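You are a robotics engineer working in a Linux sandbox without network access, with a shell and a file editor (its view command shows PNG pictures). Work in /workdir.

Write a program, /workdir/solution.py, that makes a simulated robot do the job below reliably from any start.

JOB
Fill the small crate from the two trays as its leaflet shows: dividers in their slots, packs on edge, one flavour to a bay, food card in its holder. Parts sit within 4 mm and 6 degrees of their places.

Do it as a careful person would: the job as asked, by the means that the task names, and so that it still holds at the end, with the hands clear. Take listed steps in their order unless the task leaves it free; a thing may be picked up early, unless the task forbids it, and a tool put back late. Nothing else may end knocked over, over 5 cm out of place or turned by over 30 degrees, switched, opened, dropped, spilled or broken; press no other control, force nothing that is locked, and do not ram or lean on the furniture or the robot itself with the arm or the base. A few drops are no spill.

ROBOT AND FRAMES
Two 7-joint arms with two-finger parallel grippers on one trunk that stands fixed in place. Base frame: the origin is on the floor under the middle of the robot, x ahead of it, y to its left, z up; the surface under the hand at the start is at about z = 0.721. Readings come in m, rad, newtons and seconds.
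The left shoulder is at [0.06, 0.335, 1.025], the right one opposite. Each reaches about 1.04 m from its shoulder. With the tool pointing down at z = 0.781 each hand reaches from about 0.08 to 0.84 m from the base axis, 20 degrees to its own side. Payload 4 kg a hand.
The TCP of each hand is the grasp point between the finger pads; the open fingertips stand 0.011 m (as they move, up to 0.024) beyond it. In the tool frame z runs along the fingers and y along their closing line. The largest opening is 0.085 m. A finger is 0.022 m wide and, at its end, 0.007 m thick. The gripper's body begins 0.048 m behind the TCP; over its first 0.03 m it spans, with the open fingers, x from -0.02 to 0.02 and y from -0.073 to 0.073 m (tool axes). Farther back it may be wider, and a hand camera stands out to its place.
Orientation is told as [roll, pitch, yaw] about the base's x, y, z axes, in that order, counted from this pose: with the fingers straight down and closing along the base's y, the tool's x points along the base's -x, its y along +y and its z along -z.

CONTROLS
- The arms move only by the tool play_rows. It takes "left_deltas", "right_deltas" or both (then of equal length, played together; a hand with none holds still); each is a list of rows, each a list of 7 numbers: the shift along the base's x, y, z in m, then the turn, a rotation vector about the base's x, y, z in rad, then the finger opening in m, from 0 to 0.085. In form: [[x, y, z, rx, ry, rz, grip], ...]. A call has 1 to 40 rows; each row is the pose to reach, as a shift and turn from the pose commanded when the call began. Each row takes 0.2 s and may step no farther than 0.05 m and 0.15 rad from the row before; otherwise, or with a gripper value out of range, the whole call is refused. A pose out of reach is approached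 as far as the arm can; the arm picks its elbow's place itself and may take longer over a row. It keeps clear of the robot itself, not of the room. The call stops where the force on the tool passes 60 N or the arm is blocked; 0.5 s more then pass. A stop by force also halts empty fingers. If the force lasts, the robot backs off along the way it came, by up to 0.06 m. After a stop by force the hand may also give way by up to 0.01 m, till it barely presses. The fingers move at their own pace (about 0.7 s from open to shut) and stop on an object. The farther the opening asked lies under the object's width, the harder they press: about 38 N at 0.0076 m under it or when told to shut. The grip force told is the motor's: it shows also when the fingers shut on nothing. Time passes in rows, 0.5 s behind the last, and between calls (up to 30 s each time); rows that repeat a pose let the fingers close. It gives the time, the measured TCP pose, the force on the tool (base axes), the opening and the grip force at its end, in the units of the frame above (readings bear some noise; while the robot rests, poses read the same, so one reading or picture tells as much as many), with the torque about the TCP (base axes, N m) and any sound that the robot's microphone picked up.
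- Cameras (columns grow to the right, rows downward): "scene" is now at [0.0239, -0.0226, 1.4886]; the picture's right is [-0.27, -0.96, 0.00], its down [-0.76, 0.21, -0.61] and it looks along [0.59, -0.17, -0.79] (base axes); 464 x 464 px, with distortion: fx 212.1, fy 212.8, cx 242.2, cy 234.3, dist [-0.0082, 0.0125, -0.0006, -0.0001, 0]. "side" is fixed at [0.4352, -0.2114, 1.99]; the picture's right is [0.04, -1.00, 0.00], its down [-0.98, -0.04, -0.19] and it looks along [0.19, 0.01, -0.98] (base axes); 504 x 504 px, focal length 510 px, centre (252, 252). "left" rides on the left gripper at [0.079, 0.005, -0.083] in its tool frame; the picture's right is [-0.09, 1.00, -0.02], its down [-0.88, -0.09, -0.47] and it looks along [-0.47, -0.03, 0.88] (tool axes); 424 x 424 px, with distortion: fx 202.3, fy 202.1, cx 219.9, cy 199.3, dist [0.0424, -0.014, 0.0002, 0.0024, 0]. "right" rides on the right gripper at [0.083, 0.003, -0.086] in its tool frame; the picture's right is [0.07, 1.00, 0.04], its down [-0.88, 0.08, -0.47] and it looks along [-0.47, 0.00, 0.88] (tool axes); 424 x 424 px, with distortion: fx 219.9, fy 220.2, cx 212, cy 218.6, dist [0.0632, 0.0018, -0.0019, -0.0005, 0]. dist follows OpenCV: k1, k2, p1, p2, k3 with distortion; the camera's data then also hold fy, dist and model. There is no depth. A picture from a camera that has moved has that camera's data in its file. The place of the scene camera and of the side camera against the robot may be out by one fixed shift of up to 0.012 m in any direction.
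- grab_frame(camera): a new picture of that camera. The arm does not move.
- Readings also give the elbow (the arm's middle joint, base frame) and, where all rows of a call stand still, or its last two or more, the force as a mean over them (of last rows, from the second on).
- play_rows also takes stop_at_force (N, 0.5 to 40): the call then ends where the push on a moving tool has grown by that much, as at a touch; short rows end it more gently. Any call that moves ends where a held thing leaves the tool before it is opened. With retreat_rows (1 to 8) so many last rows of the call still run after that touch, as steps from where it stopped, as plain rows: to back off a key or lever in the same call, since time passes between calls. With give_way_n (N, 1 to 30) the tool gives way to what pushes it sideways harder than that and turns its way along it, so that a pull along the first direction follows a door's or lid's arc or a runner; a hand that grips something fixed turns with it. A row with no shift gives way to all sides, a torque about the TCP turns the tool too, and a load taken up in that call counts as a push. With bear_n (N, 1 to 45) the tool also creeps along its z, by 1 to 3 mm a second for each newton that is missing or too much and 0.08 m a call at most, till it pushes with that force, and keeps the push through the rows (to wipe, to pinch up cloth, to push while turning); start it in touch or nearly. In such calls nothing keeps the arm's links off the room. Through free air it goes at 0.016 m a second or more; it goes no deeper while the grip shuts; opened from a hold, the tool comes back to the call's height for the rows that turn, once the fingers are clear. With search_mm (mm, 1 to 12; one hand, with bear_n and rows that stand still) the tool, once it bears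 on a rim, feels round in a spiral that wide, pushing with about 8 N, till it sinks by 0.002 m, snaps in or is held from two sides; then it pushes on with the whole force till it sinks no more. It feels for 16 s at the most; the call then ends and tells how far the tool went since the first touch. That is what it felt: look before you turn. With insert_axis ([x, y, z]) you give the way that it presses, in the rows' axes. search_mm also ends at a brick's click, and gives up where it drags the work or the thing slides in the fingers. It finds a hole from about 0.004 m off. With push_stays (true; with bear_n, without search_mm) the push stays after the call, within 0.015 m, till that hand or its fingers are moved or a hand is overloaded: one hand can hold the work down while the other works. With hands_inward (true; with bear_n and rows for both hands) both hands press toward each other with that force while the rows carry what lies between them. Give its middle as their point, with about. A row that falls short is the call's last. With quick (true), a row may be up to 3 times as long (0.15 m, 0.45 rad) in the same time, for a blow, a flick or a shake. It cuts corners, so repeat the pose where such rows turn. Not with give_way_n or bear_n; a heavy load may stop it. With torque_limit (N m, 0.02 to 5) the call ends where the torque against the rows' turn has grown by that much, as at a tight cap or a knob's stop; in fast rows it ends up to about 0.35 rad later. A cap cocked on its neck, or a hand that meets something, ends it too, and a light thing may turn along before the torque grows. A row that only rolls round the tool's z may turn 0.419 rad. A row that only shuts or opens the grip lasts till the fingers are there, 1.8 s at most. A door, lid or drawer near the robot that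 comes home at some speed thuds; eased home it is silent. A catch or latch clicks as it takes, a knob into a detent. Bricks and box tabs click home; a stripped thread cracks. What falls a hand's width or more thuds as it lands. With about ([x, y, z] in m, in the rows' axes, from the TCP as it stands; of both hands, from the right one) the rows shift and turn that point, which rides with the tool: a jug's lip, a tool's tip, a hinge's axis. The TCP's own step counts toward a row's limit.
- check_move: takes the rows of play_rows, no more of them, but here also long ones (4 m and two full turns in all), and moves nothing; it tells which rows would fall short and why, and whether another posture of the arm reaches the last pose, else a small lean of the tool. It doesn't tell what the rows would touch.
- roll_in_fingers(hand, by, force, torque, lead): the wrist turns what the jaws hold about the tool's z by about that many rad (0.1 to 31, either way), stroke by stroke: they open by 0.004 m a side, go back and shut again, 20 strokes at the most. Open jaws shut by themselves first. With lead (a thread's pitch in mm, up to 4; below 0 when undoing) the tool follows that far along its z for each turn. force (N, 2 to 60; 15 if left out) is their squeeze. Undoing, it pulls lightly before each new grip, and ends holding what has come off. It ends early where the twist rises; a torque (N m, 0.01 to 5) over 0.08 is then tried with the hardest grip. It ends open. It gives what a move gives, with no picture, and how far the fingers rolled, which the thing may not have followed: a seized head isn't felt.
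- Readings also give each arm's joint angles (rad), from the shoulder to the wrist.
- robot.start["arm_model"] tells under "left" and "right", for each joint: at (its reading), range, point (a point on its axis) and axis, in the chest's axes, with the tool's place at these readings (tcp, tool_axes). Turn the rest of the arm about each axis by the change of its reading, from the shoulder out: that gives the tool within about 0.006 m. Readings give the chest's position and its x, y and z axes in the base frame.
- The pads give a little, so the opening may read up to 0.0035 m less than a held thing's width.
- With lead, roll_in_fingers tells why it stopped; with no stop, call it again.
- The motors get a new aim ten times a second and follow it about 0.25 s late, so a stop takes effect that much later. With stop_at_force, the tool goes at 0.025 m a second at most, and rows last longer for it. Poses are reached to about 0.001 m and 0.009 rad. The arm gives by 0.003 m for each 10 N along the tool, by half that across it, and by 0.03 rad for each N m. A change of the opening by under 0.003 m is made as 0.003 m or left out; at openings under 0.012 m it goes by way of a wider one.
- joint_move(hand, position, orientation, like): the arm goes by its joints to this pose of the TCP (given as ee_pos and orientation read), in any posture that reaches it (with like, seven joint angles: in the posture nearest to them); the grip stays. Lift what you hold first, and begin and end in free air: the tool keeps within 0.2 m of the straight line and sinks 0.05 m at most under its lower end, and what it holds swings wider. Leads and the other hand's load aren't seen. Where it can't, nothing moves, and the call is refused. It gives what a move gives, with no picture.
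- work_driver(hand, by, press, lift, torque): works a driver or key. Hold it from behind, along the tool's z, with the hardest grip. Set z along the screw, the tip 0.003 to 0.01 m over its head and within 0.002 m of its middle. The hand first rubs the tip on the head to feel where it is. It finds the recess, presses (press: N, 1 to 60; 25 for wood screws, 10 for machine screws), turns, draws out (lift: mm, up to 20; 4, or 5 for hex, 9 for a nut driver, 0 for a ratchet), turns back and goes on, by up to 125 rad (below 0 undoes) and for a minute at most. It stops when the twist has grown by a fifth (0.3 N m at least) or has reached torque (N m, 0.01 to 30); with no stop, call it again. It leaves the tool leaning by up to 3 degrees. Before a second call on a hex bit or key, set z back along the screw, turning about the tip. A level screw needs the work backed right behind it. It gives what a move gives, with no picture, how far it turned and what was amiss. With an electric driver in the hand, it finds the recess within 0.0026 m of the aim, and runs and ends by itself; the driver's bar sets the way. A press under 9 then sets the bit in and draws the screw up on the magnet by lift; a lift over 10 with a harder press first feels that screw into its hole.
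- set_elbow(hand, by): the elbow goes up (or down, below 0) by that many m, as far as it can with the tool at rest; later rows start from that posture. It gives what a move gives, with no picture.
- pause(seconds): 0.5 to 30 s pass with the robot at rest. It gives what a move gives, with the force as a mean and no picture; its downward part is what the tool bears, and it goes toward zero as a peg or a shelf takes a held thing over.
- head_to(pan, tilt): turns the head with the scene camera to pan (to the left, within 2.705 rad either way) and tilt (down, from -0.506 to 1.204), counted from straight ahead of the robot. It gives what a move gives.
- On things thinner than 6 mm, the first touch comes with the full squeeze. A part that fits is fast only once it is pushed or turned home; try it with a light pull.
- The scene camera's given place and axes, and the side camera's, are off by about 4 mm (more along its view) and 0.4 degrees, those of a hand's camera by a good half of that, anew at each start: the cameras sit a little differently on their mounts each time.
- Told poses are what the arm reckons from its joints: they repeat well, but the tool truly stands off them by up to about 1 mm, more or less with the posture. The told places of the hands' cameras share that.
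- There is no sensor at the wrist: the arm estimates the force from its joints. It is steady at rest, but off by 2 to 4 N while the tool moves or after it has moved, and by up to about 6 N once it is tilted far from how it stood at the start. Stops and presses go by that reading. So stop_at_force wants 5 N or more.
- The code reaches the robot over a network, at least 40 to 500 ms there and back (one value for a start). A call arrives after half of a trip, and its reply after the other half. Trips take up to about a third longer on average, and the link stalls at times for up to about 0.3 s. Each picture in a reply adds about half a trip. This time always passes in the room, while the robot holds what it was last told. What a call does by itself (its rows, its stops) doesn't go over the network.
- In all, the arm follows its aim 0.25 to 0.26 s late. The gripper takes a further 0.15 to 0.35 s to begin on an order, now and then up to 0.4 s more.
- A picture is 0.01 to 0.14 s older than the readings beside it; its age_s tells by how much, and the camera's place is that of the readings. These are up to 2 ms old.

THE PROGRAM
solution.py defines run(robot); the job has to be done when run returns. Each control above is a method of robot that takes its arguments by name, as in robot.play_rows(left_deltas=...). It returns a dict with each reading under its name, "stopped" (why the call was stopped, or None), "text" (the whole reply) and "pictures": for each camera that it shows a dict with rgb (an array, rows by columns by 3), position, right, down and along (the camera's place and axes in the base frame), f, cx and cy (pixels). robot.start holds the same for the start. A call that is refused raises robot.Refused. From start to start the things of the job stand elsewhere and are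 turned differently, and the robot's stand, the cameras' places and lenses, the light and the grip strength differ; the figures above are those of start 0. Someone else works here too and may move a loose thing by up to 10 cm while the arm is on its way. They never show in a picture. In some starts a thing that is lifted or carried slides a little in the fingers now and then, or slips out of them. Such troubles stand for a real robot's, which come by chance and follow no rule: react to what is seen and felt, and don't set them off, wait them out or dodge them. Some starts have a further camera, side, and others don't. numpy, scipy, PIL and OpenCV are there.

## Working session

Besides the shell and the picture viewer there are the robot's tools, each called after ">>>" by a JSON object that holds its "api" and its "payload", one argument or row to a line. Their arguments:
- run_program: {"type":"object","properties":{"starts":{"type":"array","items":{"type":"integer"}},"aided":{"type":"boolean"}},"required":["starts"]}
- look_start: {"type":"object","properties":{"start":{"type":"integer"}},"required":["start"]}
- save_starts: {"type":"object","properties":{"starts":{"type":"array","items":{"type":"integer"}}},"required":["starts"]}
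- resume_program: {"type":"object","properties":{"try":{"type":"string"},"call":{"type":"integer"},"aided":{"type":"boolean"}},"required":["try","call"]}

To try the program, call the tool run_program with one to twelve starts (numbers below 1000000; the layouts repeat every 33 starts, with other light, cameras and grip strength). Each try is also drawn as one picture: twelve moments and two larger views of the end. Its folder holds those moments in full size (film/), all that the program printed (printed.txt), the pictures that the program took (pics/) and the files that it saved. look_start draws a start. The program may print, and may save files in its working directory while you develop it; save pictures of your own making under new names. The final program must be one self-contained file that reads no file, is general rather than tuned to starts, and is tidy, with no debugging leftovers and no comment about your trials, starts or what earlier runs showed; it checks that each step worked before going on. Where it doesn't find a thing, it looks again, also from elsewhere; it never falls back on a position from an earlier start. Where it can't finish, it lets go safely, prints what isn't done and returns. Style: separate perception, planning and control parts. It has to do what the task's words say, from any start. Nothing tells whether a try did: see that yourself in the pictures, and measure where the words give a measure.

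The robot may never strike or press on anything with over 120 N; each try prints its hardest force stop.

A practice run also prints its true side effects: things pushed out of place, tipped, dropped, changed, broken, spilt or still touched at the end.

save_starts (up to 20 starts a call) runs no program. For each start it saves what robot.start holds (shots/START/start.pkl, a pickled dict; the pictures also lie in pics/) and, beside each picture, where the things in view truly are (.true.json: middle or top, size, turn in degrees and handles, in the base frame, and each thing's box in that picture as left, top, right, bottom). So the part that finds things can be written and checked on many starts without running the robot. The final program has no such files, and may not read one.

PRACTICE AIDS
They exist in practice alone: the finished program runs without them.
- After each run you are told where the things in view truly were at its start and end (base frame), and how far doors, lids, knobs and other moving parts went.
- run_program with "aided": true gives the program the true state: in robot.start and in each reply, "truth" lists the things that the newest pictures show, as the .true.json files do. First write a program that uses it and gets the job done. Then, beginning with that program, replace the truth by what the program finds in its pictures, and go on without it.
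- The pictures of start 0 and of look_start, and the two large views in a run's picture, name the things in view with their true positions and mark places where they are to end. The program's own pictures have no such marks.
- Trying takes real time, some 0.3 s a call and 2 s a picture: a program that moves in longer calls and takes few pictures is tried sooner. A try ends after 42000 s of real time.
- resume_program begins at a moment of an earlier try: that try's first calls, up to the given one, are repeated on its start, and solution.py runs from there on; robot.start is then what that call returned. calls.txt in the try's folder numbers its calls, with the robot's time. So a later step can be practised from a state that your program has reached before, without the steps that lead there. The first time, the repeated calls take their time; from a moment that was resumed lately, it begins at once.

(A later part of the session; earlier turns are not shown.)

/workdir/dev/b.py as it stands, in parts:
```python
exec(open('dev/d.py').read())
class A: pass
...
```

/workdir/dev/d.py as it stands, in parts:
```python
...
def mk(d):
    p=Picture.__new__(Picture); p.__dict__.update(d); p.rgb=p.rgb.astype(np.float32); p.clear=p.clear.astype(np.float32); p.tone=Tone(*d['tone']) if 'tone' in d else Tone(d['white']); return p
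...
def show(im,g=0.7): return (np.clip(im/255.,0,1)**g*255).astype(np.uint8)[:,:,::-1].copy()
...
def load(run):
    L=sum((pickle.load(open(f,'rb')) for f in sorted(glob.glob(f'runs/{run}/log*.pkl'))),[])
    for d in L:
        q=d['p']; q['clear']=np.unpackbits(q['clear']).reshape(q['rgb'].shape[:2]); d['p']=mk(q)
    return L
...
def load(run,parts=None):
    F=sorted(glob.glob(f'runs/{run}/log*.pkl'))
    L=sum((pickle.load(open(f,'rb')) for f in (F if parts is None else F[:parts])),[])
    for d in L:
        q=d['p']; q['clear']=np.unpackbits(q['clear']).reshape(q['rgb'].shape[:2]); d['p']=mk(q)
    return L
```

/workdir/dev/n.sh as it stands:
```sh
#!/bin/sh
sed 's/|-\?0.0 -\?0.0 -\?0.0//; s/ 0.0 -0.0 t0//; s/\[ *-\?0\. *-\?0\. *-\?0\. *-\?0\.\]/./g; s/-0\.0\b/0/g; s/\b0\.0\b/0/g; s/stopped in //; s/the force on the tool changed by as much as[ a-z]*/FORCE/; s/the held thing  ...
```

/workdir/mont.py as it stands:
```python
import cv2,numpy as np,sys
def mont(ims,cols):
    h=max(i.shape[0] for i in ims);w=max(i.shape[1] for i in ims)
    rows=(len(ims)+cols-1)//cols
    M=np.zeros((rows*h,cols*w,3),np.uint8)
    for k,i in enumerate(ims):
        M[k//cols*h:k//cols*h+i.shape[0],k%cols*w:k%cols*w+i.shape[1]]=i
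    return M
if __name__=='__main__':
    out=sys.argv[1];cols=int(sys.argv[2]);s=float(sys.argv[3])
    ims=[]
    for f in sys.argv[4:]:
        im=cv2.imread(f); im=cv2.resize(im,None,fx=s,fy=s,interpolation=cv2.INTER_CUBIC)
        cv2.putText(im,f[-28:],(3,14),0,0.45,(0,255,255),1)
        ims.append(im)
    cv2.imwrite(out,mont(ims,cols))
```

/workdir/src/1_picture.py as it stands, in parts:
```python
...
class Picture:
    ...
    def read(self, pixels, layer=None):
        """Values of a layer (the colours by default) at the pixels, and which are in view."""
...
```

>>> {"api": "run_program", "payload": {
  "starts": [99,118,120,122,119,129,131,100,113,105]
}}

```text
start 99: the program ran to its end; ended at 1013 s after 447 calls; force stops 0; side effects: none; picture: runs/019_start99/film.png
truly, at the start (base frame, m): small blue crate middle [0.759, -0.24, 0.771], turned -101.0 degrees; card divider middle [0.626, -0.105, 0.758], turned -101.0 degrees; card divider middle [0.585, -0.317, 0.758], turned 79.0 degrees; card divider middle [0.597, -0.099, 0.758], turned -101.0 degrees; card divider middle [0.556, -0.311, 0.758], turned 79.0 degrees; food card middle [0.545, -0.179, 0.762], turned 78.0 degrees; vanilla tray pack middle [0.638, 0.179, 0.769], turned -107.0 degrees; strawberry tray pack middle [0.676, 0.167, 0.769], turned -107.0 degrees; pandan tray pack middle [0.715, 0.156, 0.769], turned -107.0 degrees; chocolate tray pack middle [0.753, 0.144, 0.769], turned -107.0 degrees; strawberry tray pack middle [0.791, 0.132, 0.769], turned -107.0 degrees; orange tray pack middle [0.829, 0.12, 0.769], turned -107.0 degrees; vanilla tray pack middle [0.726, -0.583, 0.769], turned -102.0 degrees; pandan tray pack middle [0.686, -0.575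, 0.769], turned -102.0 degrees; chocolate tray pack middle [0.868, 0.109, 0.769], turned 73.0 degrees; pandan tray pack middle [0.53, -0.543, 0.769], turned 78.0 degrees
truly, at the end (base frame, m): small blue crate middle [0.762, -0.241, 0.771], turned -101.0 degrees; card divider middle [0.744, -0.356, 0.756], turned 169.0 degrees; card divider middle [0.774, -0.203, 0.756], turned -11.0 degrees; card divider middle [0.76, -0.28, 0.756], turned 169.0 degrees; card divider middle [0.788, -0.127, 0.756], turned -11.0 degrees; food card middle [0.651, -0.219, 0.808], turned 79.0 degrees; vanilla tray pack middle [0.761, -0.265, 0.769], turned 169.0 degrees; strawberry tray pack middle [0.796, -0.088, 0.769], turned 169.0 degrees; pandan tray pack middle [0.777, -0.19, 0.769], turned 169.0 degrees; chocolate tray pack middle [0.755, -0.293, 0.769], turned 169.0 degrees; strawberry tray pack middle [0.79, -0.112, 0.769], turned 169.0 degrees; orange tray pack middle [0.737, -0.394, 0.769], turned -11.0 degrees; vanilla tray pack middle [0.766, -0.241, 0.769], turned -11.0 degrees; pandan tray pack middle [0.781, -0.166, 0.769], turned 169.0 degrees; chocolate tray pack middle [0.751, -0.318, 0.769], turned 169.0 degrees; pandan tray pack middle [0.786, -0.142, 0.769], turned -11.0 degrees
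divider 2: the divider slipped out while lifting
divider 4: the divider slipped out while lifting
chocolate pack 3: tipping a pack: stopped in row 8 (right hand): the held thing left the tool; the commanded p
The crate is filled.

start 118: the program ran to its end; ended at 3042 s after 1225 calls; force stops 0; side effects: order pandan broken; picture: runs/019_start118/film.png
truly, at the start (base frame, m): small blue crate middle [0.766, -0.211, 0.762], turned -99.0 degrees; card divider middle [0.628, -0.08, 0.749], turned -99.0 degrees; card divider middle [0.594, -0.293, 0.749], turned 81.0 degrees; card divider middle [0.6, -0.075, 0.749], turned -99.0 degrees; card divider middle [0.566, -0.288, 0.749], turned 81.0 degrees; food card middle [0.564, -0.169, 0.753], turned 83.0 degrees; vanilla tray pack middle [0.624, 0.171, 0.76], turned -99.0 degrees; strawberry tray pack middle [0.664, 0.164, 0.76], turned -99.0 degrees; pandan tray pack middle [0.703, 0.158, 0.76], turned -99.0 degrees; chocolate tray pack middle [0.743, 0.151, 0.76], turned -99.0 degrees; strawberry tray pack middle [0.782, 0.145, 0.76], turned -99.0 degrees; orange tray pack middle [0.822, 0.138, 0.76], turned -99.0 degrees; vanilla tray pack middle [0.861, 0.131, 0.76], turned 81.0 degrees; pandan tray pack middle [0.9, 0.125, 0.76], turned 81.0 degrees; chocolate tray pack middle [0.543, -0.529, 0.76], turned 83.0 degrees; pandan tray pack middle [0.742, -0.552, 0.76], turned 83.0 degrees
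truly, at the end (base frame, m): small blue crate middle [0.767, -0.21, 0.762], turned -99.0 degrees; card divider middle [0.753, -0.326, 0.747], turned 171.0 degrees; card divider middle [0.777, -0.172, 0.747], turned -9.0 degrees; card divider middle [0.765, -0.249, 0.747], turned 171.0 degrees; card divider middle [0.79, -0.095, 0.747], turned -9.0 degrees; food card middle [0.563, -0.169, 0.753], turned 83.0 degrees; vanilla tray pack middle [0.772, -0.21, 0.76], turned 171.0 degrees; strawberry tray pack middle [0.796, -0.056, 0.76], turned 171.0 degrees; pandan tray pack middle [0.784, -0.133, 0.76], turned 171.0 degrees; chocolate tray pack middle [0.755, -0.312, 0.76], turned 171.0 degrees; strawberry tray pack middle [0.792, -0.08, 0.76], turned 171.0 degrees; orange tray pack middle [0.64, -0.539, 0.775], turned 80.0 degrees; vanilla tray pack middle [0.767, -0.234, 0.76], turned -9.0 degrees; pandan tray pack middle [0.665, 0.163, 0.76], turned 80.0 degrees; chocolate tray pack middle [0.763, -0.264, 0.76], turned -9.0 degrees; pandan tray pack middle [0.788, -0.108, 0.76], turned 171.0 degrees
pandan pack 3: the pack is not to be seen where it was set down
pandan pack 3: the pack is not to be seen where it stood
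pandan pack 3: the pack sits askew in the fingers
pandan pack 3: the fingers did not close on the pack
orange pack 1: the pack is not to be seen where it stood
orange pack 1: the pack is not to be seen where it stood
orange pack 1: the pack is not to be seen where it stood
orange pack 1: the pack is not to be seen where it stood
orange pack 3: the pack is not to be seen where it stood
orange pack 3: the pack is not to be seen where it stood
orange pack 3: the pack is not to be seen where it stood
orange pack 3: the pack is not to be seen where it stood
Stopped: too many parts could not be placed
Not in place: pandan pack 3, orange pack 1, orange pack 3, food card.

start 120: the program ran to its end; ended at 2290 s after 924 calls; force stops 0; side effects: order strawberry broken; picture: runs/019_start120/film.png
truly, at the start (base frame, m): small blue crate middle [0.756, -0.208, 0.76], turned -100.0 degrees; card divider middle [0.62, -0.075, 0.747], turned -100.0 degrees; card divider middle [0.583, -0.288, 0.747], turned 80.0 degrees; card divider middle [0.592, -0.07, 0.747], turned -100.0 degrees; card divider middle [0.555, -0.283, 0.747], turned 80.0 degrees; food card middle [0.537, -0.164, 0.751], turned 80.0 degrees; vanilla tray pack middle [0.635, 0.249, 0.758], turned -108.0 degrees; strawberry tray pack middle [0.673, 0.237, 0.758], turned -108.0 degrees; pandan tray pack middle [0.711, 0.225, 0.758], turned -108.0 degrees; chocolate tray pack middle [0.749, 0.212, 0.758], turned -108.0 degrees; strawberry tray pack middle [0.788, 0.2, 0.758], turned -108.0 degrees; orange tray pack middle [0.826, 0.188, 0.758], turned -108.0 degrees; vanilla tray pack middle [0.512, -0.502, 0.758], turned -101.0 degrees; pandan tray pack middle [0.902,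 0.162, 0.758], turned 72.0 degrees; chocolate tray pack middle [0.629, -0.528, 0.758], turned -103.0 degrees; pandan tray pack middle [0.59, -0.52, 0.758], turned -103.0 degrees
truly, at the end (base frame, m): small blue crate middle [0.756, -0.208, 0.76], turned -100.0 degrees; card divider middle [0.74, -0.324, 0.745], turned 170.0 degrees; card divider middle [0.767, -0.171, 0.745], turned -10.0 degrees; card divider middle [0.753, -0.248, 0.745], turned 170.0 degrees; card divider middle [0.78, -0.094, 0.745], turned -10.0 degrees; food card middle [0.535, -0.164, 0.751], turned 81.0 degrees; vanilla tray pack middle [0.635, 0.249, 0.758], turned -108.0 degrees; strawberry tray pack middle [0.787, -0.056, 0.758], turned 170.0 degrees; pandan tray pack middle [0.711, 0.225, 0.758], turned -108.0 degrees; chocolate tray pack middle [0.75, 0.213, 0.758], turned -108.0 degrees; strawberry tray pack middle [0.788, 0.201, 0.758], turned -108.0 degrees; orange tray pack middle [0.826, 0.188, 0.758], turned -108.0 degrees; vanilla tray pack middle [0.512, -0.502, 0.758], turned -101.0 degrees; pandan tray pack middle [0.902, 0.162, 0.758], turned 72.0 degrees; chocolate tray pack middle [0.637, -0.529, 0.76], turned -103.0 degrees; pandan tray pack middle [0.778, -0.108, 0.758], turned 171.0 degrees
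strawberry pack 3: the pack sits askew in the fingers
strawberry pack 3: reaching down: stopped in row 13 (left hand): the force on the tool changed by as much as w
strawberry pack 3: the pack sits askew in the fingers
strawberry pack 3: reaching down: stopped in row 13 (left hand): the force on the tool changed by as much as w
pandan pack 1: the pack slipped out while lifting
pandan pack 2: reaching down: stopped in row 12 (left hand): the force on the tool changed by as much as was a
pandan pack 2: reaching down: stopped in row 13 (left hand): the force on the tool changed by as much as was a
pandan pack 2: reaching down: stopped in row 13 (left hand): the force on the tool changed by as much as was a
pandan pack 2: reaching down: stopped in row 13 (left hand): the force on the tool changed by as much as was a
pandan pack 3: reaching down: stopped in row 11 (left hand): the force on the tool changed by as much as was a
pandan pack 3: reaching down: stopped in row 11 (left hand): the force on the tool changed by as much as was a
pandan pack 3: reaching down: stopped in row 11 (left hand): the force on the tool changed by as much as was a
pandan pack 3: reaching down: stopped in row 10 (left hand): the force on the tool changed by as much as was a
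Stopped: too many parts could not be placed
Not in place: strawberry pack 3, pandan pack 2, pandan pack 3, vanilla pack 1, vanilla pack 2, vanilla pack 3,

start 122: the program ran to its end; ended at 952 s after 343 calls; force stops 0; side effects: none; picture: runs/019_start122/film.png
truly, at the start (base frame, m): small blue crate middle [0.741, -0.221, 0.778], turned -97.0 degrees; card divider middle [0.587, -0.065, 0.765], turned -99.0 degrees; card divider middle [0.552, -0.278, 0.765], turned 81.0 degrees; card divider middle [0.558, -0.061, 0.765], turned -99.0 degrees; card divider middle [0.523, -0.274, 0.765], turned 81.0 degrees; food card middle [0.512, -0.163, 0.769], turned 81.0 degrees; vanilla tray pack middle [0.587, 0.191, 0.776], turned -104.0 degrees; strawberry tray pack middle [0.626, 0.181, 0.776], turned -104.0 degrees; pandan tray pack middle [0.665, 0.172, 0.776], turned -104.0 degrees; chocolate tray pack middle [0.704, 0.163, 0.776], turned -104.0 degrees; strawberry tray pack middle [0.742, 0.153, 0.776], turned -104.0 degrees; orange tray pack middle [0.781, 0.144, 0.776], turned -104.0 degrees; vanilla tray pack middle [0.859, 0.125, 0.776], turned 76.0 degrees; pandan tray pack middle [0.82, 0.134, 0.776], turned 76.0 degrees; chocolate tray pack middle [0.588, -0.531, 0.776], turned -106.0 degrees; pandan tray pack middle [0.473, -0.498, 0.776], turned 74.0 degrees
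truly, at the end (base frame, m): small blue crate middle [0.742, -0.221, 0.778], turned -97.0 degrees; card divider middle [0.733, -0.338, 0.763], turned 173.0 degrees; card divider middle [0.751, -0.183, 0.763], turned -7.0 degrees; card divider middle [0.742, -0.26, 0.763], turned 173.0 degrees; card divider middle [0.761, -0.105, 0.763], turned -7.0 degrees; food card middle [0.63, -0.208, 0.815], turned 83.0 degrees; vanilla tray pack middle [0.747, -0.222, 0.776], turned 173.0 degrees; strawberry tray pack middle [0.765, -0.068, 0.776], turned 173.0 degrees; pandan tray pack middle [0.756, -0.144, 0.776], turned 173.0 degrees; chocolate tray pack middle [0.734, -0.324, 0.776], turned 172.0 degrees; strawberry tray pack middle [0.761, -0.091, 0.776], turned -7.0 degrees; orange tray pack middle [0.725, -0.402, 0.776], turned 173.0 degrees; vanilla tray pack middle [0.744, -0.247, 0.776], turned 173.0 degrees; pandan tray pack middle [0.753, -0.168, 0.776], turned -7.0 degrees; chocolate tray pack middle [0.737, -0.3, 0.776], turned 173.0 degrees; pandan tray pack middle [0.759, -0.12, 0.776], turned -7.0 degrees
strawberry pack 1: the pack slipped out while lifting
The crate is filled.

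start 119: the program ran to its end; ended at 1332 s after 564 calls; force stops 0; side effects: none; picture: runs/019_start119/film.png
truly, at the start (base frame, m): small blue crate middle [0.669, -0.175, 0.761], turned -102.0 degrees; card divider middle [0.539, -0.036, 0.748], turned -102.0 degrees; card divider middle [0.493, -0.247, 0.748], turned 78.0 degrees; card divider middle [0.511, -0.03, 0.748], turned -102.0 degrees; card divider middle [0.465, -0.241, 0.748], turned 78.0 degrees; food card middle [0.459, -0.129, 0.752], turned 78.0 degrees; vanilla tray pack middle [0.548, 0.205, 0.759], turned -102.0 degrees; strawberry tray pack middle [0.587, 0.196, 0.759], turned -102.0 degrees; pandan tray pack middle [0.626, 0.187, 0.759], turned -102.0 degrees; chocolate tray pack middle [0.665, 0.179, 0.759], turned -102.0 degrees; strawberry tray pack middle [0.704, 0.17, 0.759], turned -102.0 degrees; orange tray pack middle [0.743, 0.162, 0.759], turned -102.0 degrees; vanilla tray pack middle [0.783, 0.153, 0.759], turned 78.0 degrees; pandan tray pack middle [0.632, -0.537, 0.759], turned -109.0 degrees; chocolate tray pack middle [0.556, -0.511, 0.759], turned 71.0 degrees; pandan tray pack middle [0.443, -0.474, 0.759], turned 71.0 degrees
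truly, at the end (base frame, m): small blue crate middle [0.67, -0.175, 0.761], turned -102.0 degrees; card divider middle [0.65, -0.29, 0.746], turned 168.0 degrees; card divider middle [0.683, -0.138, 0.746], turned -12.0 degrees; card divider middle [0.666, -0.214, 0.746], turned 168.0 degrees; card divider middle [0.7, -0.061, 0.746], turned -12.0 degrees; food card middle [0.56, -0.15, 0.798], turned 78.0 degrees; vanilla tray pack middle [0.674, -0.176, 0.759], turned 167.0 degrees; strawberry tray pack middle [0.713, 0.001, 0.759], turned 168.0 degrees; pandan tray pack middle [0.684, -0.124, 0.759], turned 168.0 degrees; chocolate tray pack middle [0.653, -0.275, 0.759], turned 168.0 degrees; strawberry tray pack middle [0.707, -0.023, 0.759], turned 168.0 degrees; orange tray pack middle [0.744, 0.162, 0.759], turned -102.0 degrees; vanilla tray pack middle [0.67, -0.199, 0.759], turned -12.0 degrees; pandan tray pack middle [0.691, -0.1, 0.759], turned 168.0 degrees; chocolate tray pack middle [0.664, -0.229, 0.759], turned -12.0 degrees; pandan tray pack middle [0.696, -0.076, 0.759], turned -12.0 degrees
orange pack 3: the pack is not to be seen where it stood
orange pack 3: the pack is not to be seen where it stood
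orange pack 3: the pack is not to be seen where it stood
orange pack 3: the pack is not to be seen where it stood
Not in place: orange pack 3.

start 129: the program ran to its end; ended at 824 s after 350 calls; force stops 0; side effects: none; picture: runs/019_start129/film.png
truly, at the start (base frame, m): small blue crate middle [0.669, -0.187, 0.778], turned -98.0 degrees; card divider middle [0.527, -0.062, 0.765], turned -98.0 degrees; card divider middle [0.497, -0.276, 0.765], turned 82.0 degrees; card divider middle [0.498, -0.058, 0.765], turned -98.0 degrees; card divider middle [0.469, -0.272, 0.765], turned 82.0 degrees; food card middle [0.455, -0.161, 0.769], turned 82.0 degrees; vanilla tray pack middle [0.516, 0.194, 0.776], turned -100.0 degrees; strawberry tray pack middle [0.556, 0.187, 0.776], turned -100.0 degrees; pandan tray pack middle [0.595, 0.18, 0.776], turned -100.0 degrees; chocolate tray pack middle [0.634, 0.173, 0.776], turned -100.0 degrees; strawberry tray pack middle [0.674, 0.165, 0.776], turned -100.0 degrees; orange tray pack middle [0.713, 0.158, 0.776], turned -100.0 degrees; vanilla tray pack middle [0.648, -0.555, 0.776], turned -104.0 degrees; pandan tray pack middle [0.57, -0.538, 0.776], turned -101.0 degrees; chocolate tray pack middle [0.687, -0.564, 0.776], turned 78.0 degrees; pandan tray pack middle [0.452, -0.513, 0.776], turned -102.0 degrees
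truly, at the end (base frame, m): small blue crate middle [0.669, -0.187, 0.778], turned -98.0 degrees; card divider middle [0.658, -0.304, 0.763], turned 172.0 degrees; card divider middle [0.68, -0.15, 0.763], turned -8.0 degrees; card divider middle [0.669, -0.226, 0.763], turned 172.0 degrees; card divider middle [0.69, -0.072, 0.763], turned -8.0 degrees; food card middle [0.558, -0.172, 0.815], turned 82.0 degrees; vanilla tray pack middle [0.67, -0.212, 0.776], turned 172.0 degrees; strawberry tray pack middle [0.694, -0.033, 0.776], turned 172.0 degrees; pandan tray pack middle [0.681, -0.134, 0.776], turned 172.0 degrees; chocolate tray pack middle [0.66, -0.29, 0.776], turned 172.0 degrees; strawberry tray pack middle [0.691, -0.057, 0.776], turned 172.0 degrees; orange tray pack middle [0.657, -0.318, 0.776], turned 172.0 degrees; vanilla tray pack middle [0.674, -0.188, 0.776], turned 172.0 degrees; pandan tray pack middle [0.685, -0.111, 0.776], turned 172.0 degrees; chocolate tray pack middle [0.664, -0.265, 0.776], turned -8.0 degrees; pandan tray pack middle [0.688, -0.086, 0.776], turned 172.0 degrees
strawberry pack 2: the pack slipped out while lifting
strawberry pack 2: the pack slipped out while lifting
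The crate is filled.

start 131: the program ran to its end; ended at 3309 s after 1331 calls; force stops 0; side effects: none; picture: runs/019_start131/film.png
truly, at the start (base frame, m): small blue crate middle [0.644, -0.224, 0.776], turned -98.0 degrees; card divider middle [0.486, -0.079, 0.763], turned -98.0 degrees; card divider middle [0.454, -0.293, 0.763], turned 82.0 degrees; card divider middle [0.457, -0.075, 0.763], turned -98.0 degrees; card divider middle [0.426, -0.289, 0.763], turned 82.0 degrees; food card middle [0.422, -0.177, 0.767], turned 83.0 degrees; vanilla tray pack middle [0.478, 0.177, 0.774], turned -101.0 degrees; strawberry tray pack middle [0.518, 0.169, 0.774], turned -101.0 degrees; pandan tray pack middle [0.557, 0.162, 0.774], turned -101.0 degrees; chocolate tray pack middle [0.596, 0.154, 0.774], turned -101.0 degrees; strawberry tray pack middle [0.636, 0.147, 0.774], turned -101.0 degrees; orange tray pack middle [0.675, 0.139, 0.774], turned -101.0 degrees; vanilla tray pack middle [0.714, 0.132, 0.774], turned -101.0 degrees; pandan tray pack middle [0.581, -0.56, 0.774], turned -98.0 degrees; chocolate tray pack middle [0.541, -0.555, 0.774], turned -98.0 degrees; pandan tray pack middle [0.621, -0.566, 0.774], turned 82.0 degrees
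truly, at the end (base frame, m): small blue crate middle [0.652, -0.227, 0.776], turned -98.0 degrees; card divider middle [0.64, -0.343, 0.761], turned 172.0 degrees; card divider middle [0.663, -0.19, 0.761], turned -8.0 degrees; card divider middle [0.651, -0.266, 0.761], turned 172.0 degrees; card divider middle [0.673, -0.112, 0.761], turned -8.0 degrees; food card middle [0.406, -0.176, 0.761], turned 84.0 degrees; vanilla tray pack middle [0.659, -0.228, 0.774], turned 171.0 degrees; strawberry tray pack middle [0.678, -0.074, 0.774], turned 172.0 degrees; pandan tray pack middle [0.572, 0.027, 0.767], turned -161.0 degrees; chocolate tray pack middle [0.641, -0.328, 0.774], turned 170.0 degrees; strawberry tray pack middle [0.676, -0.099, 0.774], turned 172.0 degrees; orange tray pack middle [0.682, 0.138, 0.776], turned -101.0 degrees; vanilla tray pack middle [0.714, 0.132, 0.774], turned -101.0 degrees; pandan tray pack middle [0.674, -0.127, 0.774], turned 172.0 degrees; chocolate tray pack middle [0.645, -0.305, 0.774], turned 171.0 degrees; pandan tray pack middle [0.671, -0.151, 0.774], turned -9.0 degrees
pandan pack 1: reaching down: stopped in row 13 (right hand): the force on the tool changed by as much as was 
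pandan pack 3: reaching down: stopped in row 13 (right hand): the force on the tool changed by as much as was 
pandan pack 3: the pack slipped out while carrying
pandan pack 3: no such part is seen within reach
pandan pack 3: no such part is seen within reach
vanilla pack 3: reaching down: stopped in row 13 (left hand): the force on the tool changed by as much as was 
vanilla pack 3: reaching down: stopped in row 12 (left hand): the force on the tool changed by as much as was 
vanilla pack 3: reaching down: stopped in row 12 (left hand): the force on the tool changed by as much as was 
vanilla pack 3: reaching down: stopped in row 12 (left hand): the force on the tool changed by as much as was 
orange pack 2: reaching down: stopped in row 12 (right hand): the force on the tool changed by as much as was 
orange pack 2: going to a part: out of reach
orange pack 2: reaching down: stopped in row 12 (right hand): the force on the tool changed by as much as was 
orange pack 2: reaching down: stopped in row 12 (right hand): the force on the tool changed by as much as was 
Stopped: too many parts could not be placed
Not in place: pandan pack 3, vanilla pack 3, orange pack 2, orange pack 3, food card.

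start 100: the program ran to its end; ended at 1729 s after 686 calls; force stops 0; side effects: none; picture: runs/019_start100/film.png
truly, at the start (base frame, m): small blue crate middle [0.688, 0.147, 0.767], turned -77.0 degrees; card divider middle [0.488, 0.229, 0.754], turned -75.0 degrees; card divider middle [0.543, 0.02, 0.754], turned 105.0 degrees; card divider middle [0.46, 0.221, 0.754], turned -75.0 degrees; card divider middle [0.515, 0.012, 0.754], turned 105.0 degrees; food card middle [0.46, 0.109, 0.758], turned 105.0 degrees; vanilla tray pack middle [0.396, 0.478, 0.765], turned -84.0 degrees; strawberry tray pack middle [0.435, 0.482, 0.765], turned -84.0 degrees; pandan tray pack middle [0.475, 0.486, 0.765], turned -84.0 degrees; chocolate tray pack middle [0.515, 0.49, 0.765], turned -84.0 degrees; strawberry tray pack middle [0.555, 0.494, 0.765], turned -84.0 degrees; orange tray pack middle [0.595, 0.498, 0.765], turned -84.0 degrees; vanilla tray pack middle [0.784, -0.187, 0.765], turned 101.0 degrees; pandan tray pack middle [0.705, -0.204, 0.765], turned 101.0 degrees; chocolate tray pack middle [0.634, 0.502, 0.765], turned -83.0 degrees; pandan tray pack middle [0.674, 0.505, 0.765], turned 97.0 degrees
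truly, at the end (base frame, m): small blue crate middle [0.689, 0.147, 0.767], turned -77.0 degrees; card divider middle [0.684, 0.186, 0.752], turned -167.0 degrees; card divider middle [0.72, 0.034, 0.752], turned -167.0 degrees; card divider middle [0.667, 0.262, 0.752], turned -167.0 degrees; card divider middle [0.702, 0.11, 0.752], turned -167.0 degrees; food card middle [0.579, 0.121, 0.804], turned -77.0 degrees; vanilla tray pack middle [0.688, 0.171, 0.765], turned -167.0 degrees; strawberry tray pack middle [0.652, 0.324, 0.765], turned -167.0 degrees; pandan tray pack middle [0.67, 0.248, 0.765], turned -167.0 degrees; chocolate tray pack middle [0.706, 0.096, 0.765], turned -167.0 degrees; strawberry tray pack middle [0.658, 0.301, 0.765], turned -167.0 degrees; orange tray pack middle [0.735, -0.028, 0.765], turned -166.0 degrees; vanilla tray pack middle [0.783, -0.187, 0.765], turned 102.0 degrees; pandan tray pack middle [0.68, 0.199, 0.765], turned 13.0 degrees; chocolate tray pack middle [0.712, 0.071, 0.765], turned -167.0 degrees; pandan tray pack middle [0.675, 0.225, 0.765], turned 13.0 degrees
divider 2: the divider slipped out while bringing a divider in
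strawberry pack 1: the pack slipped out while lifting
vanilla pack 3: carrying: out of reach
vanilla pack 3: the pack sits askew in the fingers
vanilla pack 3: the pack is not to be seen where it stood
vanilla pack 3: carrying: out of reach
Not in place: vanilla pack 3.

start 113: the program ran to its end; ended at 920 s after 344 calls; force stops 0; side effects: none; picture: runs/019_start113/film.png
truly, at the start (base frame, m): small blue crate middle [0.736, 0.001, 0.771], turned -80.0 degrees; card divider middle [0.554, 0.09, 0.758], turned -84.0 degrees; card divider middle [0.577, -0.124, 0.758], turned 96.0 degrees; card divider middle [0.525, 0.087, 0.758], turned -84.0 degrees; card divider middle [0.549, -0.127, 0.758], turned 96.0 degrees; food card middle [0.508, -0.023, 0.762], turned 96.0 degrees; vanilla tray pack middle [0.467, 0.402, 0.769], turned -86.0 degrees; strawberry tray pack middle [0.506, 0.405, 0.769], turned -86.0 degrees; pandan tray pack middle [0.546, 0.408, 0.769], turned -86.0 degrees; chocolate tray pack middle [0.586, 0.411, 0.769], turned -86.0 degrees; strawberry tray pack middle [0.626, 0.414, 0.769], turned -86.0 degrees; orange tray pack middle [0.666, 0.417, 0.769], turned -86.0 degrees; vanilla tray pack middle [0.615, -0.354, 0.769], turned -81.0 degrees; pandan tray pack middle [0.694, -0.342, 0.769], turned -81.0 degrees; chocolate tray pack middle [0.773, -0.33, 0.769], turned 99.0 degrees; pandan tray pack middle [0.654, -0.348, 0.769], turned 99.0 degrees
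truly, at the end (base frame, m): small blue crate middle [0.736, 0.001, 0.771], turned -80.0 degrees; card divider middle [0.734, 0.04, 0.756], turned -170.0 degrees; card divider middle [0.76, -0.114, 0.756], turned 10.0 degrees; card divider middle [0.721, 0.117, 0.756], turned -170.0 degrees; card divider middle [0.747, -0.037, 0.756], turned 10.0 degrees; food card middle [0.625, -0.019, 0.808], turned 100.0 degrees; vanilla tray pack middle [0.736, 0.025, 0.769], turned -170.0 degrees; strawberry tray pack middle [0.709, 0.179, 0.769], turned -170.0 degrees; pandan tray pack middle [0.723, 0.101, 0.769], turned -170.0 degrees; chocolate tray pack middle [0.749, -0.052, 0.769], turned -170.0 degrees; strawberry tray pack middle [0.714, 0.155, 0.769], turned -170.0 degrees; orange tray pack middle [0.763, -0.128, 0.769], turned -170.0 degrees; vanilla tray pack middle [0.745, -0.023, 0.769], turned -171.0 degrees; pandan tray pack middle [0.731, 0.055, 0.769], turned -170.0 degrees; chocolate tray pack middle [0.754, -0.076, 0.769], turned -171.0 degrees; pandan tray pack middle [0.727, 0.078, 0.769], turned 9.0 degrees
The crate is filled.

start 105: the program ran to its end; ended at 822 s after 336 calls; force stops 0; side effects: none; picture: runs/019_start105/film.png
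truly, at the start (base frame, m): small blue crate middle [0.746, 0.112, 0.773], turned -82.0 degrees; card divider middle [0.555, 0.194, 0.76], turned -80.0 degrees; card divider middle [0.592, -0.019, 0.76], turned 100.0 degrees; card divider middle [0.527, 0.189, 0.76], turned -80.0 degrees; card divider middle [0.563, -0.024, 0.76], turned 100.0 degrees; food card middle [0.516, 0.078, 0.764], turned 100.0 degrees; vanilla tray pack middle [0.473, 0.42, 0.771], turned -80.0 degrees; strawberry tray pack middle [0.513, 0.427, 0.771], turned -80.0 degrees; pandan tray pack middle [0.552, 0.434, 0.771], turned -80.0 degrees; chocolate tray pack middle [0.592, 0.44, 0.771], turned -80.0 degrees; strawberry tray pack middle [0.631, 0.447, 0.771], turned -80.0 degrees; orange tray pack middle [0.67, 0.454, 0.771], turned -80.0 degrees; vanilla tray pack middle [0.749, 0.467, 0.771], turned -80.0 degrees; pandan tray pack middle [0.71, 0.46, 0.771], turned -80.0 degrees; chocolate tray pack middle [0.572, -0.252, 0.771], turned 98.0 degrees; pandan tray pack middle [0.651, -0.241, 0.771], turned -82.0 degrees
truly, at the end (base frame, m): small blue crate middle [0.746, 0.112, 0.773], turned -82.0 degrees; card divider middle [0.745, 0.151, 0.758], turned -172.0 degrees; card divider middle [0.768, -0.003, 0.758], turned 8.0 degrees; card divider middle [0.734, 0.228, 0.758], turned -172.0 degrees; card divider middle [0.756, 0.074, 0.758], turned -172.0 degrees; food card middle [0.634, 0.096, 0.81], turned -81.0 degrees; vanilla tray pack middle [0.747, 0.137, 0.771], turned -171.0 degrees; strawberry tray pack middle [0.724, 0.29, 0.771], turned -171.0 degrees; pandan tray pack middle [0.735, 0.214, 0.771], turned -172.0 degrees; chocolate tray pack middle [0.758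, 0.06, 0.771], turned -172.0 degrees; strawberry tray pack middle [0.728, 0.267, 0.771], turned -172.0 degrees; orange tray pack middle [0.773, -0.042, 0.771], turned -172.0 degrees; vanilla tray pack middle [0.75, 0.112, 0.771], turned -171.0 degrees; pandan tray pack middle [0.739, 0.189, 0.771], turned -172.0 degrees; chocolate tray pack middle [0.763, 0.035, 0.771], turned 8.0 degrees; pandan tray pack middle [0.741, 0.165, 0.771], turned 8.0 degrees
The crate is filled.
```

```bash
cd /workdir; grep -n -B3 -A1 PRINT runs/019_start119/notes.txt | sh dev/n.sh | head -24; grep -A3 survey runs/019_start119/notes.txt | sh dev/n.sh | tail -9; echo; grep -B4 'PRINT vanilla' runs/019_start100/notes.txt | sh dev/n.sh
```

```text
144- locate #89 orange pack 2 0.2 0.2 0|0.2 0 0 fl -0.44
145-T call 292 t 714.9 orange left lean 0 [ 0. -1. -1. -0.] . [ -4. 345.] > [-204. 344.]
146- locate #90 NONE
147:PRINT orange pack 3: the pack is not to be seen where it stood
148-calib share 0.85
--
175- food card -218.6 0.8 76.0|89.9 0 0 
176-T call 354 t 850.3 orange left lean 0 [ 0. -1. -1. -0.] . [ -4. 346.] > [-203. 346.]
177- locate #117 NONE
178:PRINT orange pack 3: the pack is not to be seen where it stood
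179-calib share 0.84
--
206- food card -219.0 0.9 76.0|89.9 0 0 
207-T call 416 t 992.7 orange left lean 0 [ 0. -1. -1. -0.] . [ -4. 346.] > [-204. 346.]
208- locate #144 NONE
209:PRINT orange pack 3: the pack is not to be seen where it stood
210-calib share 0.84
--
237- food card -218.6 1.3 76.0|89.9 0 0 
238-T call 478 t 1136.2 orange left lean 0 [ 0. -1. -1. -0.] . [ -3. 346.] > [-203. 346.]
239- locate #171 NONE
240:PRINT orange pack 3: the pack is not to be seen where it stood
241-calib share 0.84
--
survey t 1136.2 crate 673.2 -177.0 710.6|-12.3 0 0 [ 1.1 -2.4 1. -0.2 -0.2 0.1 0.8] [ 0.5 1.1 -5.4 -0.1 0.2 0. 0.8]
 None -202.9 346.4 92.1|89.9 0 0 
 None -163.1 346.3 92.1|89.8 0 0 
 None -123.0 346.4 92.1|89.8 0 0 
--
survey t 1278.6 crate 673.7 -177.1 710.7|-12.4 0 0 [ 1. -2.3 0.8 -0.2 -0.2 0.2 0.8] [ 0.3 0.5 -5.4 -0.2 0.2 0.1 0.8]
 None -204.2 346.0 92.0|90.0 0 0 
 None -164.3 345.9 92.0|89.8 0 0 
 None -124.3 346.0 92.0|89.9 0 0 

T call 295 t 761.9 vanilla right lean 20 [ 0. -6. -6. -0.] . [ 14. -348.] > [ 0. -24.]
 locate #96 0 0 0 fl -0.75
 ! 302 right t 781.0 ['right hand out of reach, approached as far as the arm can: row 8 (row 8: joint 1 at its en'] [1.3, 0, -3.4] tip [ 8. -206. 212.
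 ! 303 right t 782.0 ['right hand out of reach, approached as far as the arm can: row 1 (row 1: joint 1 at its en'] [0.1, 0.1, -3.9] tip [ 8. -207. 21
PRINT vanilla pack 3: carrying: out of reach
--
T call 366 t 934.8 vanilla right lean 20 [ 0. -6. -6. -0.] . [ 14. -348.] > [ 0. -24.]
 locate #123 0 0 -0.4 fl -0.77
 crate #124 True -0.9 -0.1 0 107 62
 held #124 -0.1 0.1 -2.2|-0.1 0 -0.1 sc 0.34 w 20.5 f 7
PRINT vanilla pack 3: the pack sits askew in the fingers
--
 vanilla 13.8 -346.6 92.0|88.7 0 0 
 food card -237.9 14.6 76.0|92.2 0 0 
T call 438 t 1110.8 vanilla right lean 20 [ 0. -6. -6. -0.] . [ 14. -347.] > [ 0. -24.]
 locate #151 NONE
PRINT vanilla pack 3: the pack is not to be seen where it stood
--
T call 501 t 1259.1 vanilla right lean 20 [ 0. -6. -6. -0.] . [ 16. -348.] > [ 0. -24.]
 locate #178 0 0 -0.1 fl -0.75
 ! 508 right t 1279.7 ['right hand out of reach, approached as far as the arm can: row 8 (row 8: joint 1 at its en'] [-0.1, -1.5, -3.9] tip [ 8. -207.
 ! 509 right t 1280.9 ['right hand out of reach, approached as far as the arm can: row 1 (row 1: joint 1 at its en'] [1.0, 0.3, -2.8] tip [ 9. -208. 2
PRINT vanilla pack 3: carrying: out of reach
```

```bash
cd /workdir && cat > dev/vv.py <<'E'
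exec(open('dev/d.py').read())
def entry(run,i):
    d=pickle.load(open(f'runs/{run}/log{i//50:02d}.pkl','rb'))[i%50]
    q=d['p']; q['clear']=np.unpackbits(q['clear']).reshape(q['rgb'].shape[:2]); d['p']=mk(q); return d
def runname(r): return r if '_' in r else sorted(glob.glob(f'runs/*_start{r}'))[-1][5:]
if sys.argv[0].endswith('vv.py'):
    s=float(sys.argv[2]); ims=[]
    for a in sys.argv[3:]:
        r,I=a.split(':')
        for i in I.split(','):
            im=cv2.resize(show(entry(runname(r),int(i))['p'].rgb,.8),None,fx=s,fy=s,interpolation=cv2.INTER_CUBIC); cv2.putText(im,r+':'+i,(3,14),0,.5,(0,255,255),1); ims.append(im)
    if os.path.exists('v/a.png'): os.remove('v/a.png')
    cv2.imwrite('v/a.png',mont(ims,int(sys.argv[1])))
E
grep -B4 'PRINT' runs/019_start118/notes.txt | grep -v '^    ' | sh dev/n.sh | head -40; python dev/vv.py 3 1.2 119:90 100:124,151
```

```text
 held #55 0 0.3 -10.9|0.3 0 -0.3 sc 0.87 w 18.5 f 3
 ! 179 right t 446.9 row 22 (right hand): FORCE[] [-0.9, -1.2, -2.7] tip [ -95. -331. 122.]
 held #56 -1.0 0.5 -17.4|0.5 0 0 sc 0.67 w 18.5 f 3
 locate #57 NONE
PRINT pandan pack 3: the pack is not to be seen where it was set down
--
T call 243 t 580.4 orange left lean 0 [ 0. -19. -11. -5.] . [ 35. 353.] > [-125. 354.]
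 locate #84 NONE
PRINT pandan pack 3: the pack is not to be seen where it stood
--
 locate #127 -0.6 0.1 0|0.3 0 0 fl -0.77
 ! 356 right t 875.5 row 5 (right hand): the held thing left the tool; the commanded [] [0.3, -1.1, 3.2] tip [-165. 345. 102.]
 crate #128 True -0.4 1.0 0 107 64
 held #128 -1.6 0.2 -0.3|0.1 0 0 sc 0.29 w 17.9 f 0
PRINT pandan pack 3: the pack sits askew in the fingers
--
T call 441 t 1104.7 pandan right lean 25 . . [-164. 353.] > [ 0. 54.]
 locate #163 0.1 0.1 -0.4|-0.3 0 0 fl -0.38
PRINT pandan pack 3: the fingers did not close on the pack
--
 crate #221 True -0.1 0 0 117 46
 locate #221 chocolate pack 3 0 0.7 0|-0.3 0 0 fl -0.38
T call 603 t 1503.5 orange right lean 0 . . [-329. 222.] > [ -0. -132.]
 locate #222 NONE
PRINT orange pack 1: the pack is not to be seen where it stood
--
T call 684 t 1710.6 orange right lean 0 . . [ -16. -342.] > [ -0. -132.]
 locate #257 NONE
PRINT orange pack 1: the pack is not to be seen where it stood
--
T call 765 t 1918.1 orange right lean 0 . . [ -17. -342.] > [ 0. -132.]
 locate #292 NONE
PRINT orange pack 1: the pack is not to be seen where it stood
--
T call 846 t 2129.4 orange right lean 0 . . [-328. 222.] > [ 0. -132.]
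 locate #327 NONE
PRINT orange pack 1: the pack is not to be seen where it stood
--
 crate #365 True 0 0 0|0.1 0 0 74 37
 locate #365 orange pack 2 0.1 2.6 0|0.4 0 0 fl -0.47
```

View /workdir/v/a.png

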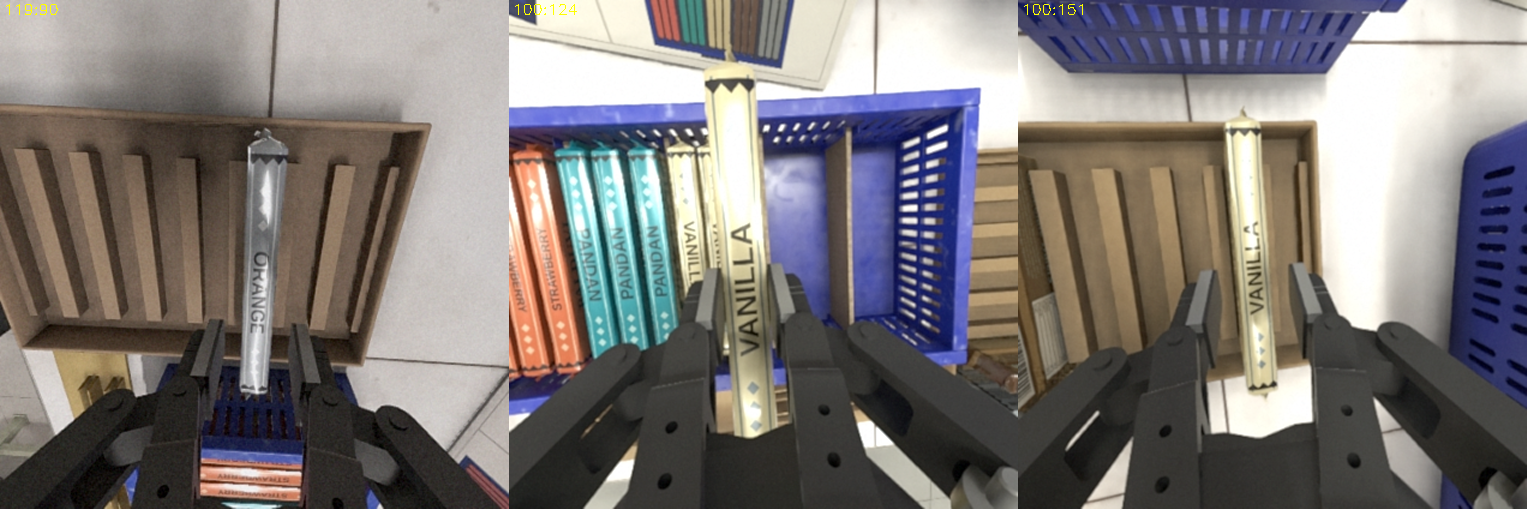

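```bash
cd /workdir && grep -B8 -m1 'PRINT' runs/019_start118/notes.txt | sh dev/n.sh | head -5;  awk '/PRINT/{n++} n>=1&&n<4' runs/019_start118/notes.txt | grep -v -E 'crate #|None' | sh dev/n.sh | sed 's/ 0 0 $//' | head -62; python dev/vv.py 4 1 118:53,54,55,56,57,84,127,128
```

```text
 locate #53 pandan pack 2 0.9 1.3 0 fl -0.87
T call 169 t 416.0 orange right lean 40 [ 0. -12. -9. -0.] [180. 0. 0. 0.] [ -6. 353.] > [ -94. -347.]
 locate #54 0 0.1 0 fl -0.48
 ! 174 right t 430.0 row 5 (right hand): the held thing left the tool; the commanded [] [2.4, 0.2, 0.9] tip [-21. 338. 99.]
 held #55 0 0.3 -10.9|0.3 0 -0.3 sc 0.87 w 18.5 f 3
PRINT pandan pack 3: the pack is not to be seen where it was set down
calib share 0.85
 locate #69 pandan pack 3 NONE
 locate #70 pandan pack 3 NONE
 locate #71 pandan pack 3 NONE
 locate #72 pandan pack 3 NONE
 locate #73 pandan pack 3 NONE
survey t 580.4 crate 772.6 -210.9 712.0|-9.1 0 0 [ 0.3 -1.7 0.5 -0.1 -0.1 -0. 0.8] [ 0.2 0.1 0.1 -0.2 0.2 0.2 0.8]
 vanilla -204.6 354.6 92.0|89.8
 chocolate -85.2 354.0 92.0|89.7
 orange 35.2 353.2 92.0|89.7
 pandan 75.1 353.0 92.0|89.5
 vanilla -214.9 -350.9 92.0|92.3
 chocolate -174.8 -349.4 92.0|92.4
 orange -134.9 -348.2 92.0|92.2
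 chocolate -55.9 -344.9 92.0|92.3
 orange -15.3 -343.6 92.0|92.4
 food card -210.9 8.7 76.0|92.3
 vanilla -185.4 350.6 107.7|104.3
T call 243 t 580.4 orange left lean 0 [ 0. -19. -11. -5.] . [ 35. 353.] > [-125. 354.]
 locate #84 NONE
PRINT pandan pack 3: the pack is not to be seen where it stood
calib share 0.87
 locate #96 pandan pack 3 NONE
 locate #97 pandan pack 3 NONE
 locate #98 pandan pack 3 NONE
 locate #99 pandan pack 3 NONE
 locate #100 pandan pack 3 NONE
survey t 770.2 crate 772.4 -211.0 712.3|-9.1 0 0 [ 0.4 -1.3 0.2 -0.1 -0.2 0. 0.8] [ 0.4 0.4 -0.2 -0.2 0.1 0.3 0.8]
 vanilla -204.8 354.4 92.0|89.7
 chocolate -85.3 354.0 92.0|89.4
 vanilla 35.0 353.2 92.0|89.6
 pandan 75.0 352.8 92.0|89.6
 vanilla -215.2 -351.2 92.0|93.4
 chocolate -175.7 -349.6 92.0|93.8
 orange -134.6 -348.3 92.0|92.4
 orange -97.0 -349.6 92.0|95.1
 chocolate -52.8 -344.9 92.0|90.3
 food card -211.7 8.5 76.0|92.3
 orange -16.3 -343.2 97.4|92.8
T call 323 t 770.2 vanilla left lean 0 [ 0. -19. -11. -5.] . [ 35. 353.] > [-125. 355.]
 locate #119 0.1 -0.1 -0.5|0.2 0 0 fl -0.74
 held #120 -0.4 0 -2.1|-0.1 0 0.3 sc 0.84 w 19.6 f 6
 held #121 -0.4 0.2 -2.5|-0.1 0 0.3 sc 0.87 w 19.6 f 6
 locate #122 -0.1 0.2 0|-0.3 0 0 fl -0.77
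T call 337 t 828.1 pandan left lean 0 [ 0. -26. -11. -12.] . [ 75. 353.] > [-165. 354.]
 locate #123 0 0 -0.5 fl -0.95
 held #124 0.4 -0.2 0.4|0 0 -1.7 sc 0.55 w 19.2 f 6
 held #125 -0.3 0.2 -2.8|-0.1 0 0.5 sc 0.87 w 19.2 f 6
 locate #126 -0.4 0.3 0|0.2 0 0 fl -0.72
T call 352 t 863.0 pandan right lean 20 . . [-164. 354.] > [-0. 54.]
 locate #127 -0.6 0.1 0|0.3 0 0 fl -0.77
 ! 356 right t 875.5 row 5 (right hand): the held thing left the tool; the commanded [] [0.3, -1.1, 3.2] tip [-165. 345. 102.]
 held #128 -1.6 0.2 -0.3|0.1 0 0 sc 0.29 w 17.9 f 0
PRINT pandan pack 3: the pack sits askew in the fingers
calib share 0.84
 locate #140 pandan pack 3 NONE
 locate #141 pandan pack 3 NONE
 locate #142 pandan pack 3 NONE
 locate #143 pandan pack 3 NONE
 locate #144 pandan pack 3 NONE
survey t 1072.3 crate 772.4 -210.8 712.2|-9.1 0 0 [ 0.4 -1.3 0.2 -0.1 -0.2 0.1 0.6] [ 0.4 0.1 -0.2 -0.2 0.1 0.3 0.8]
```

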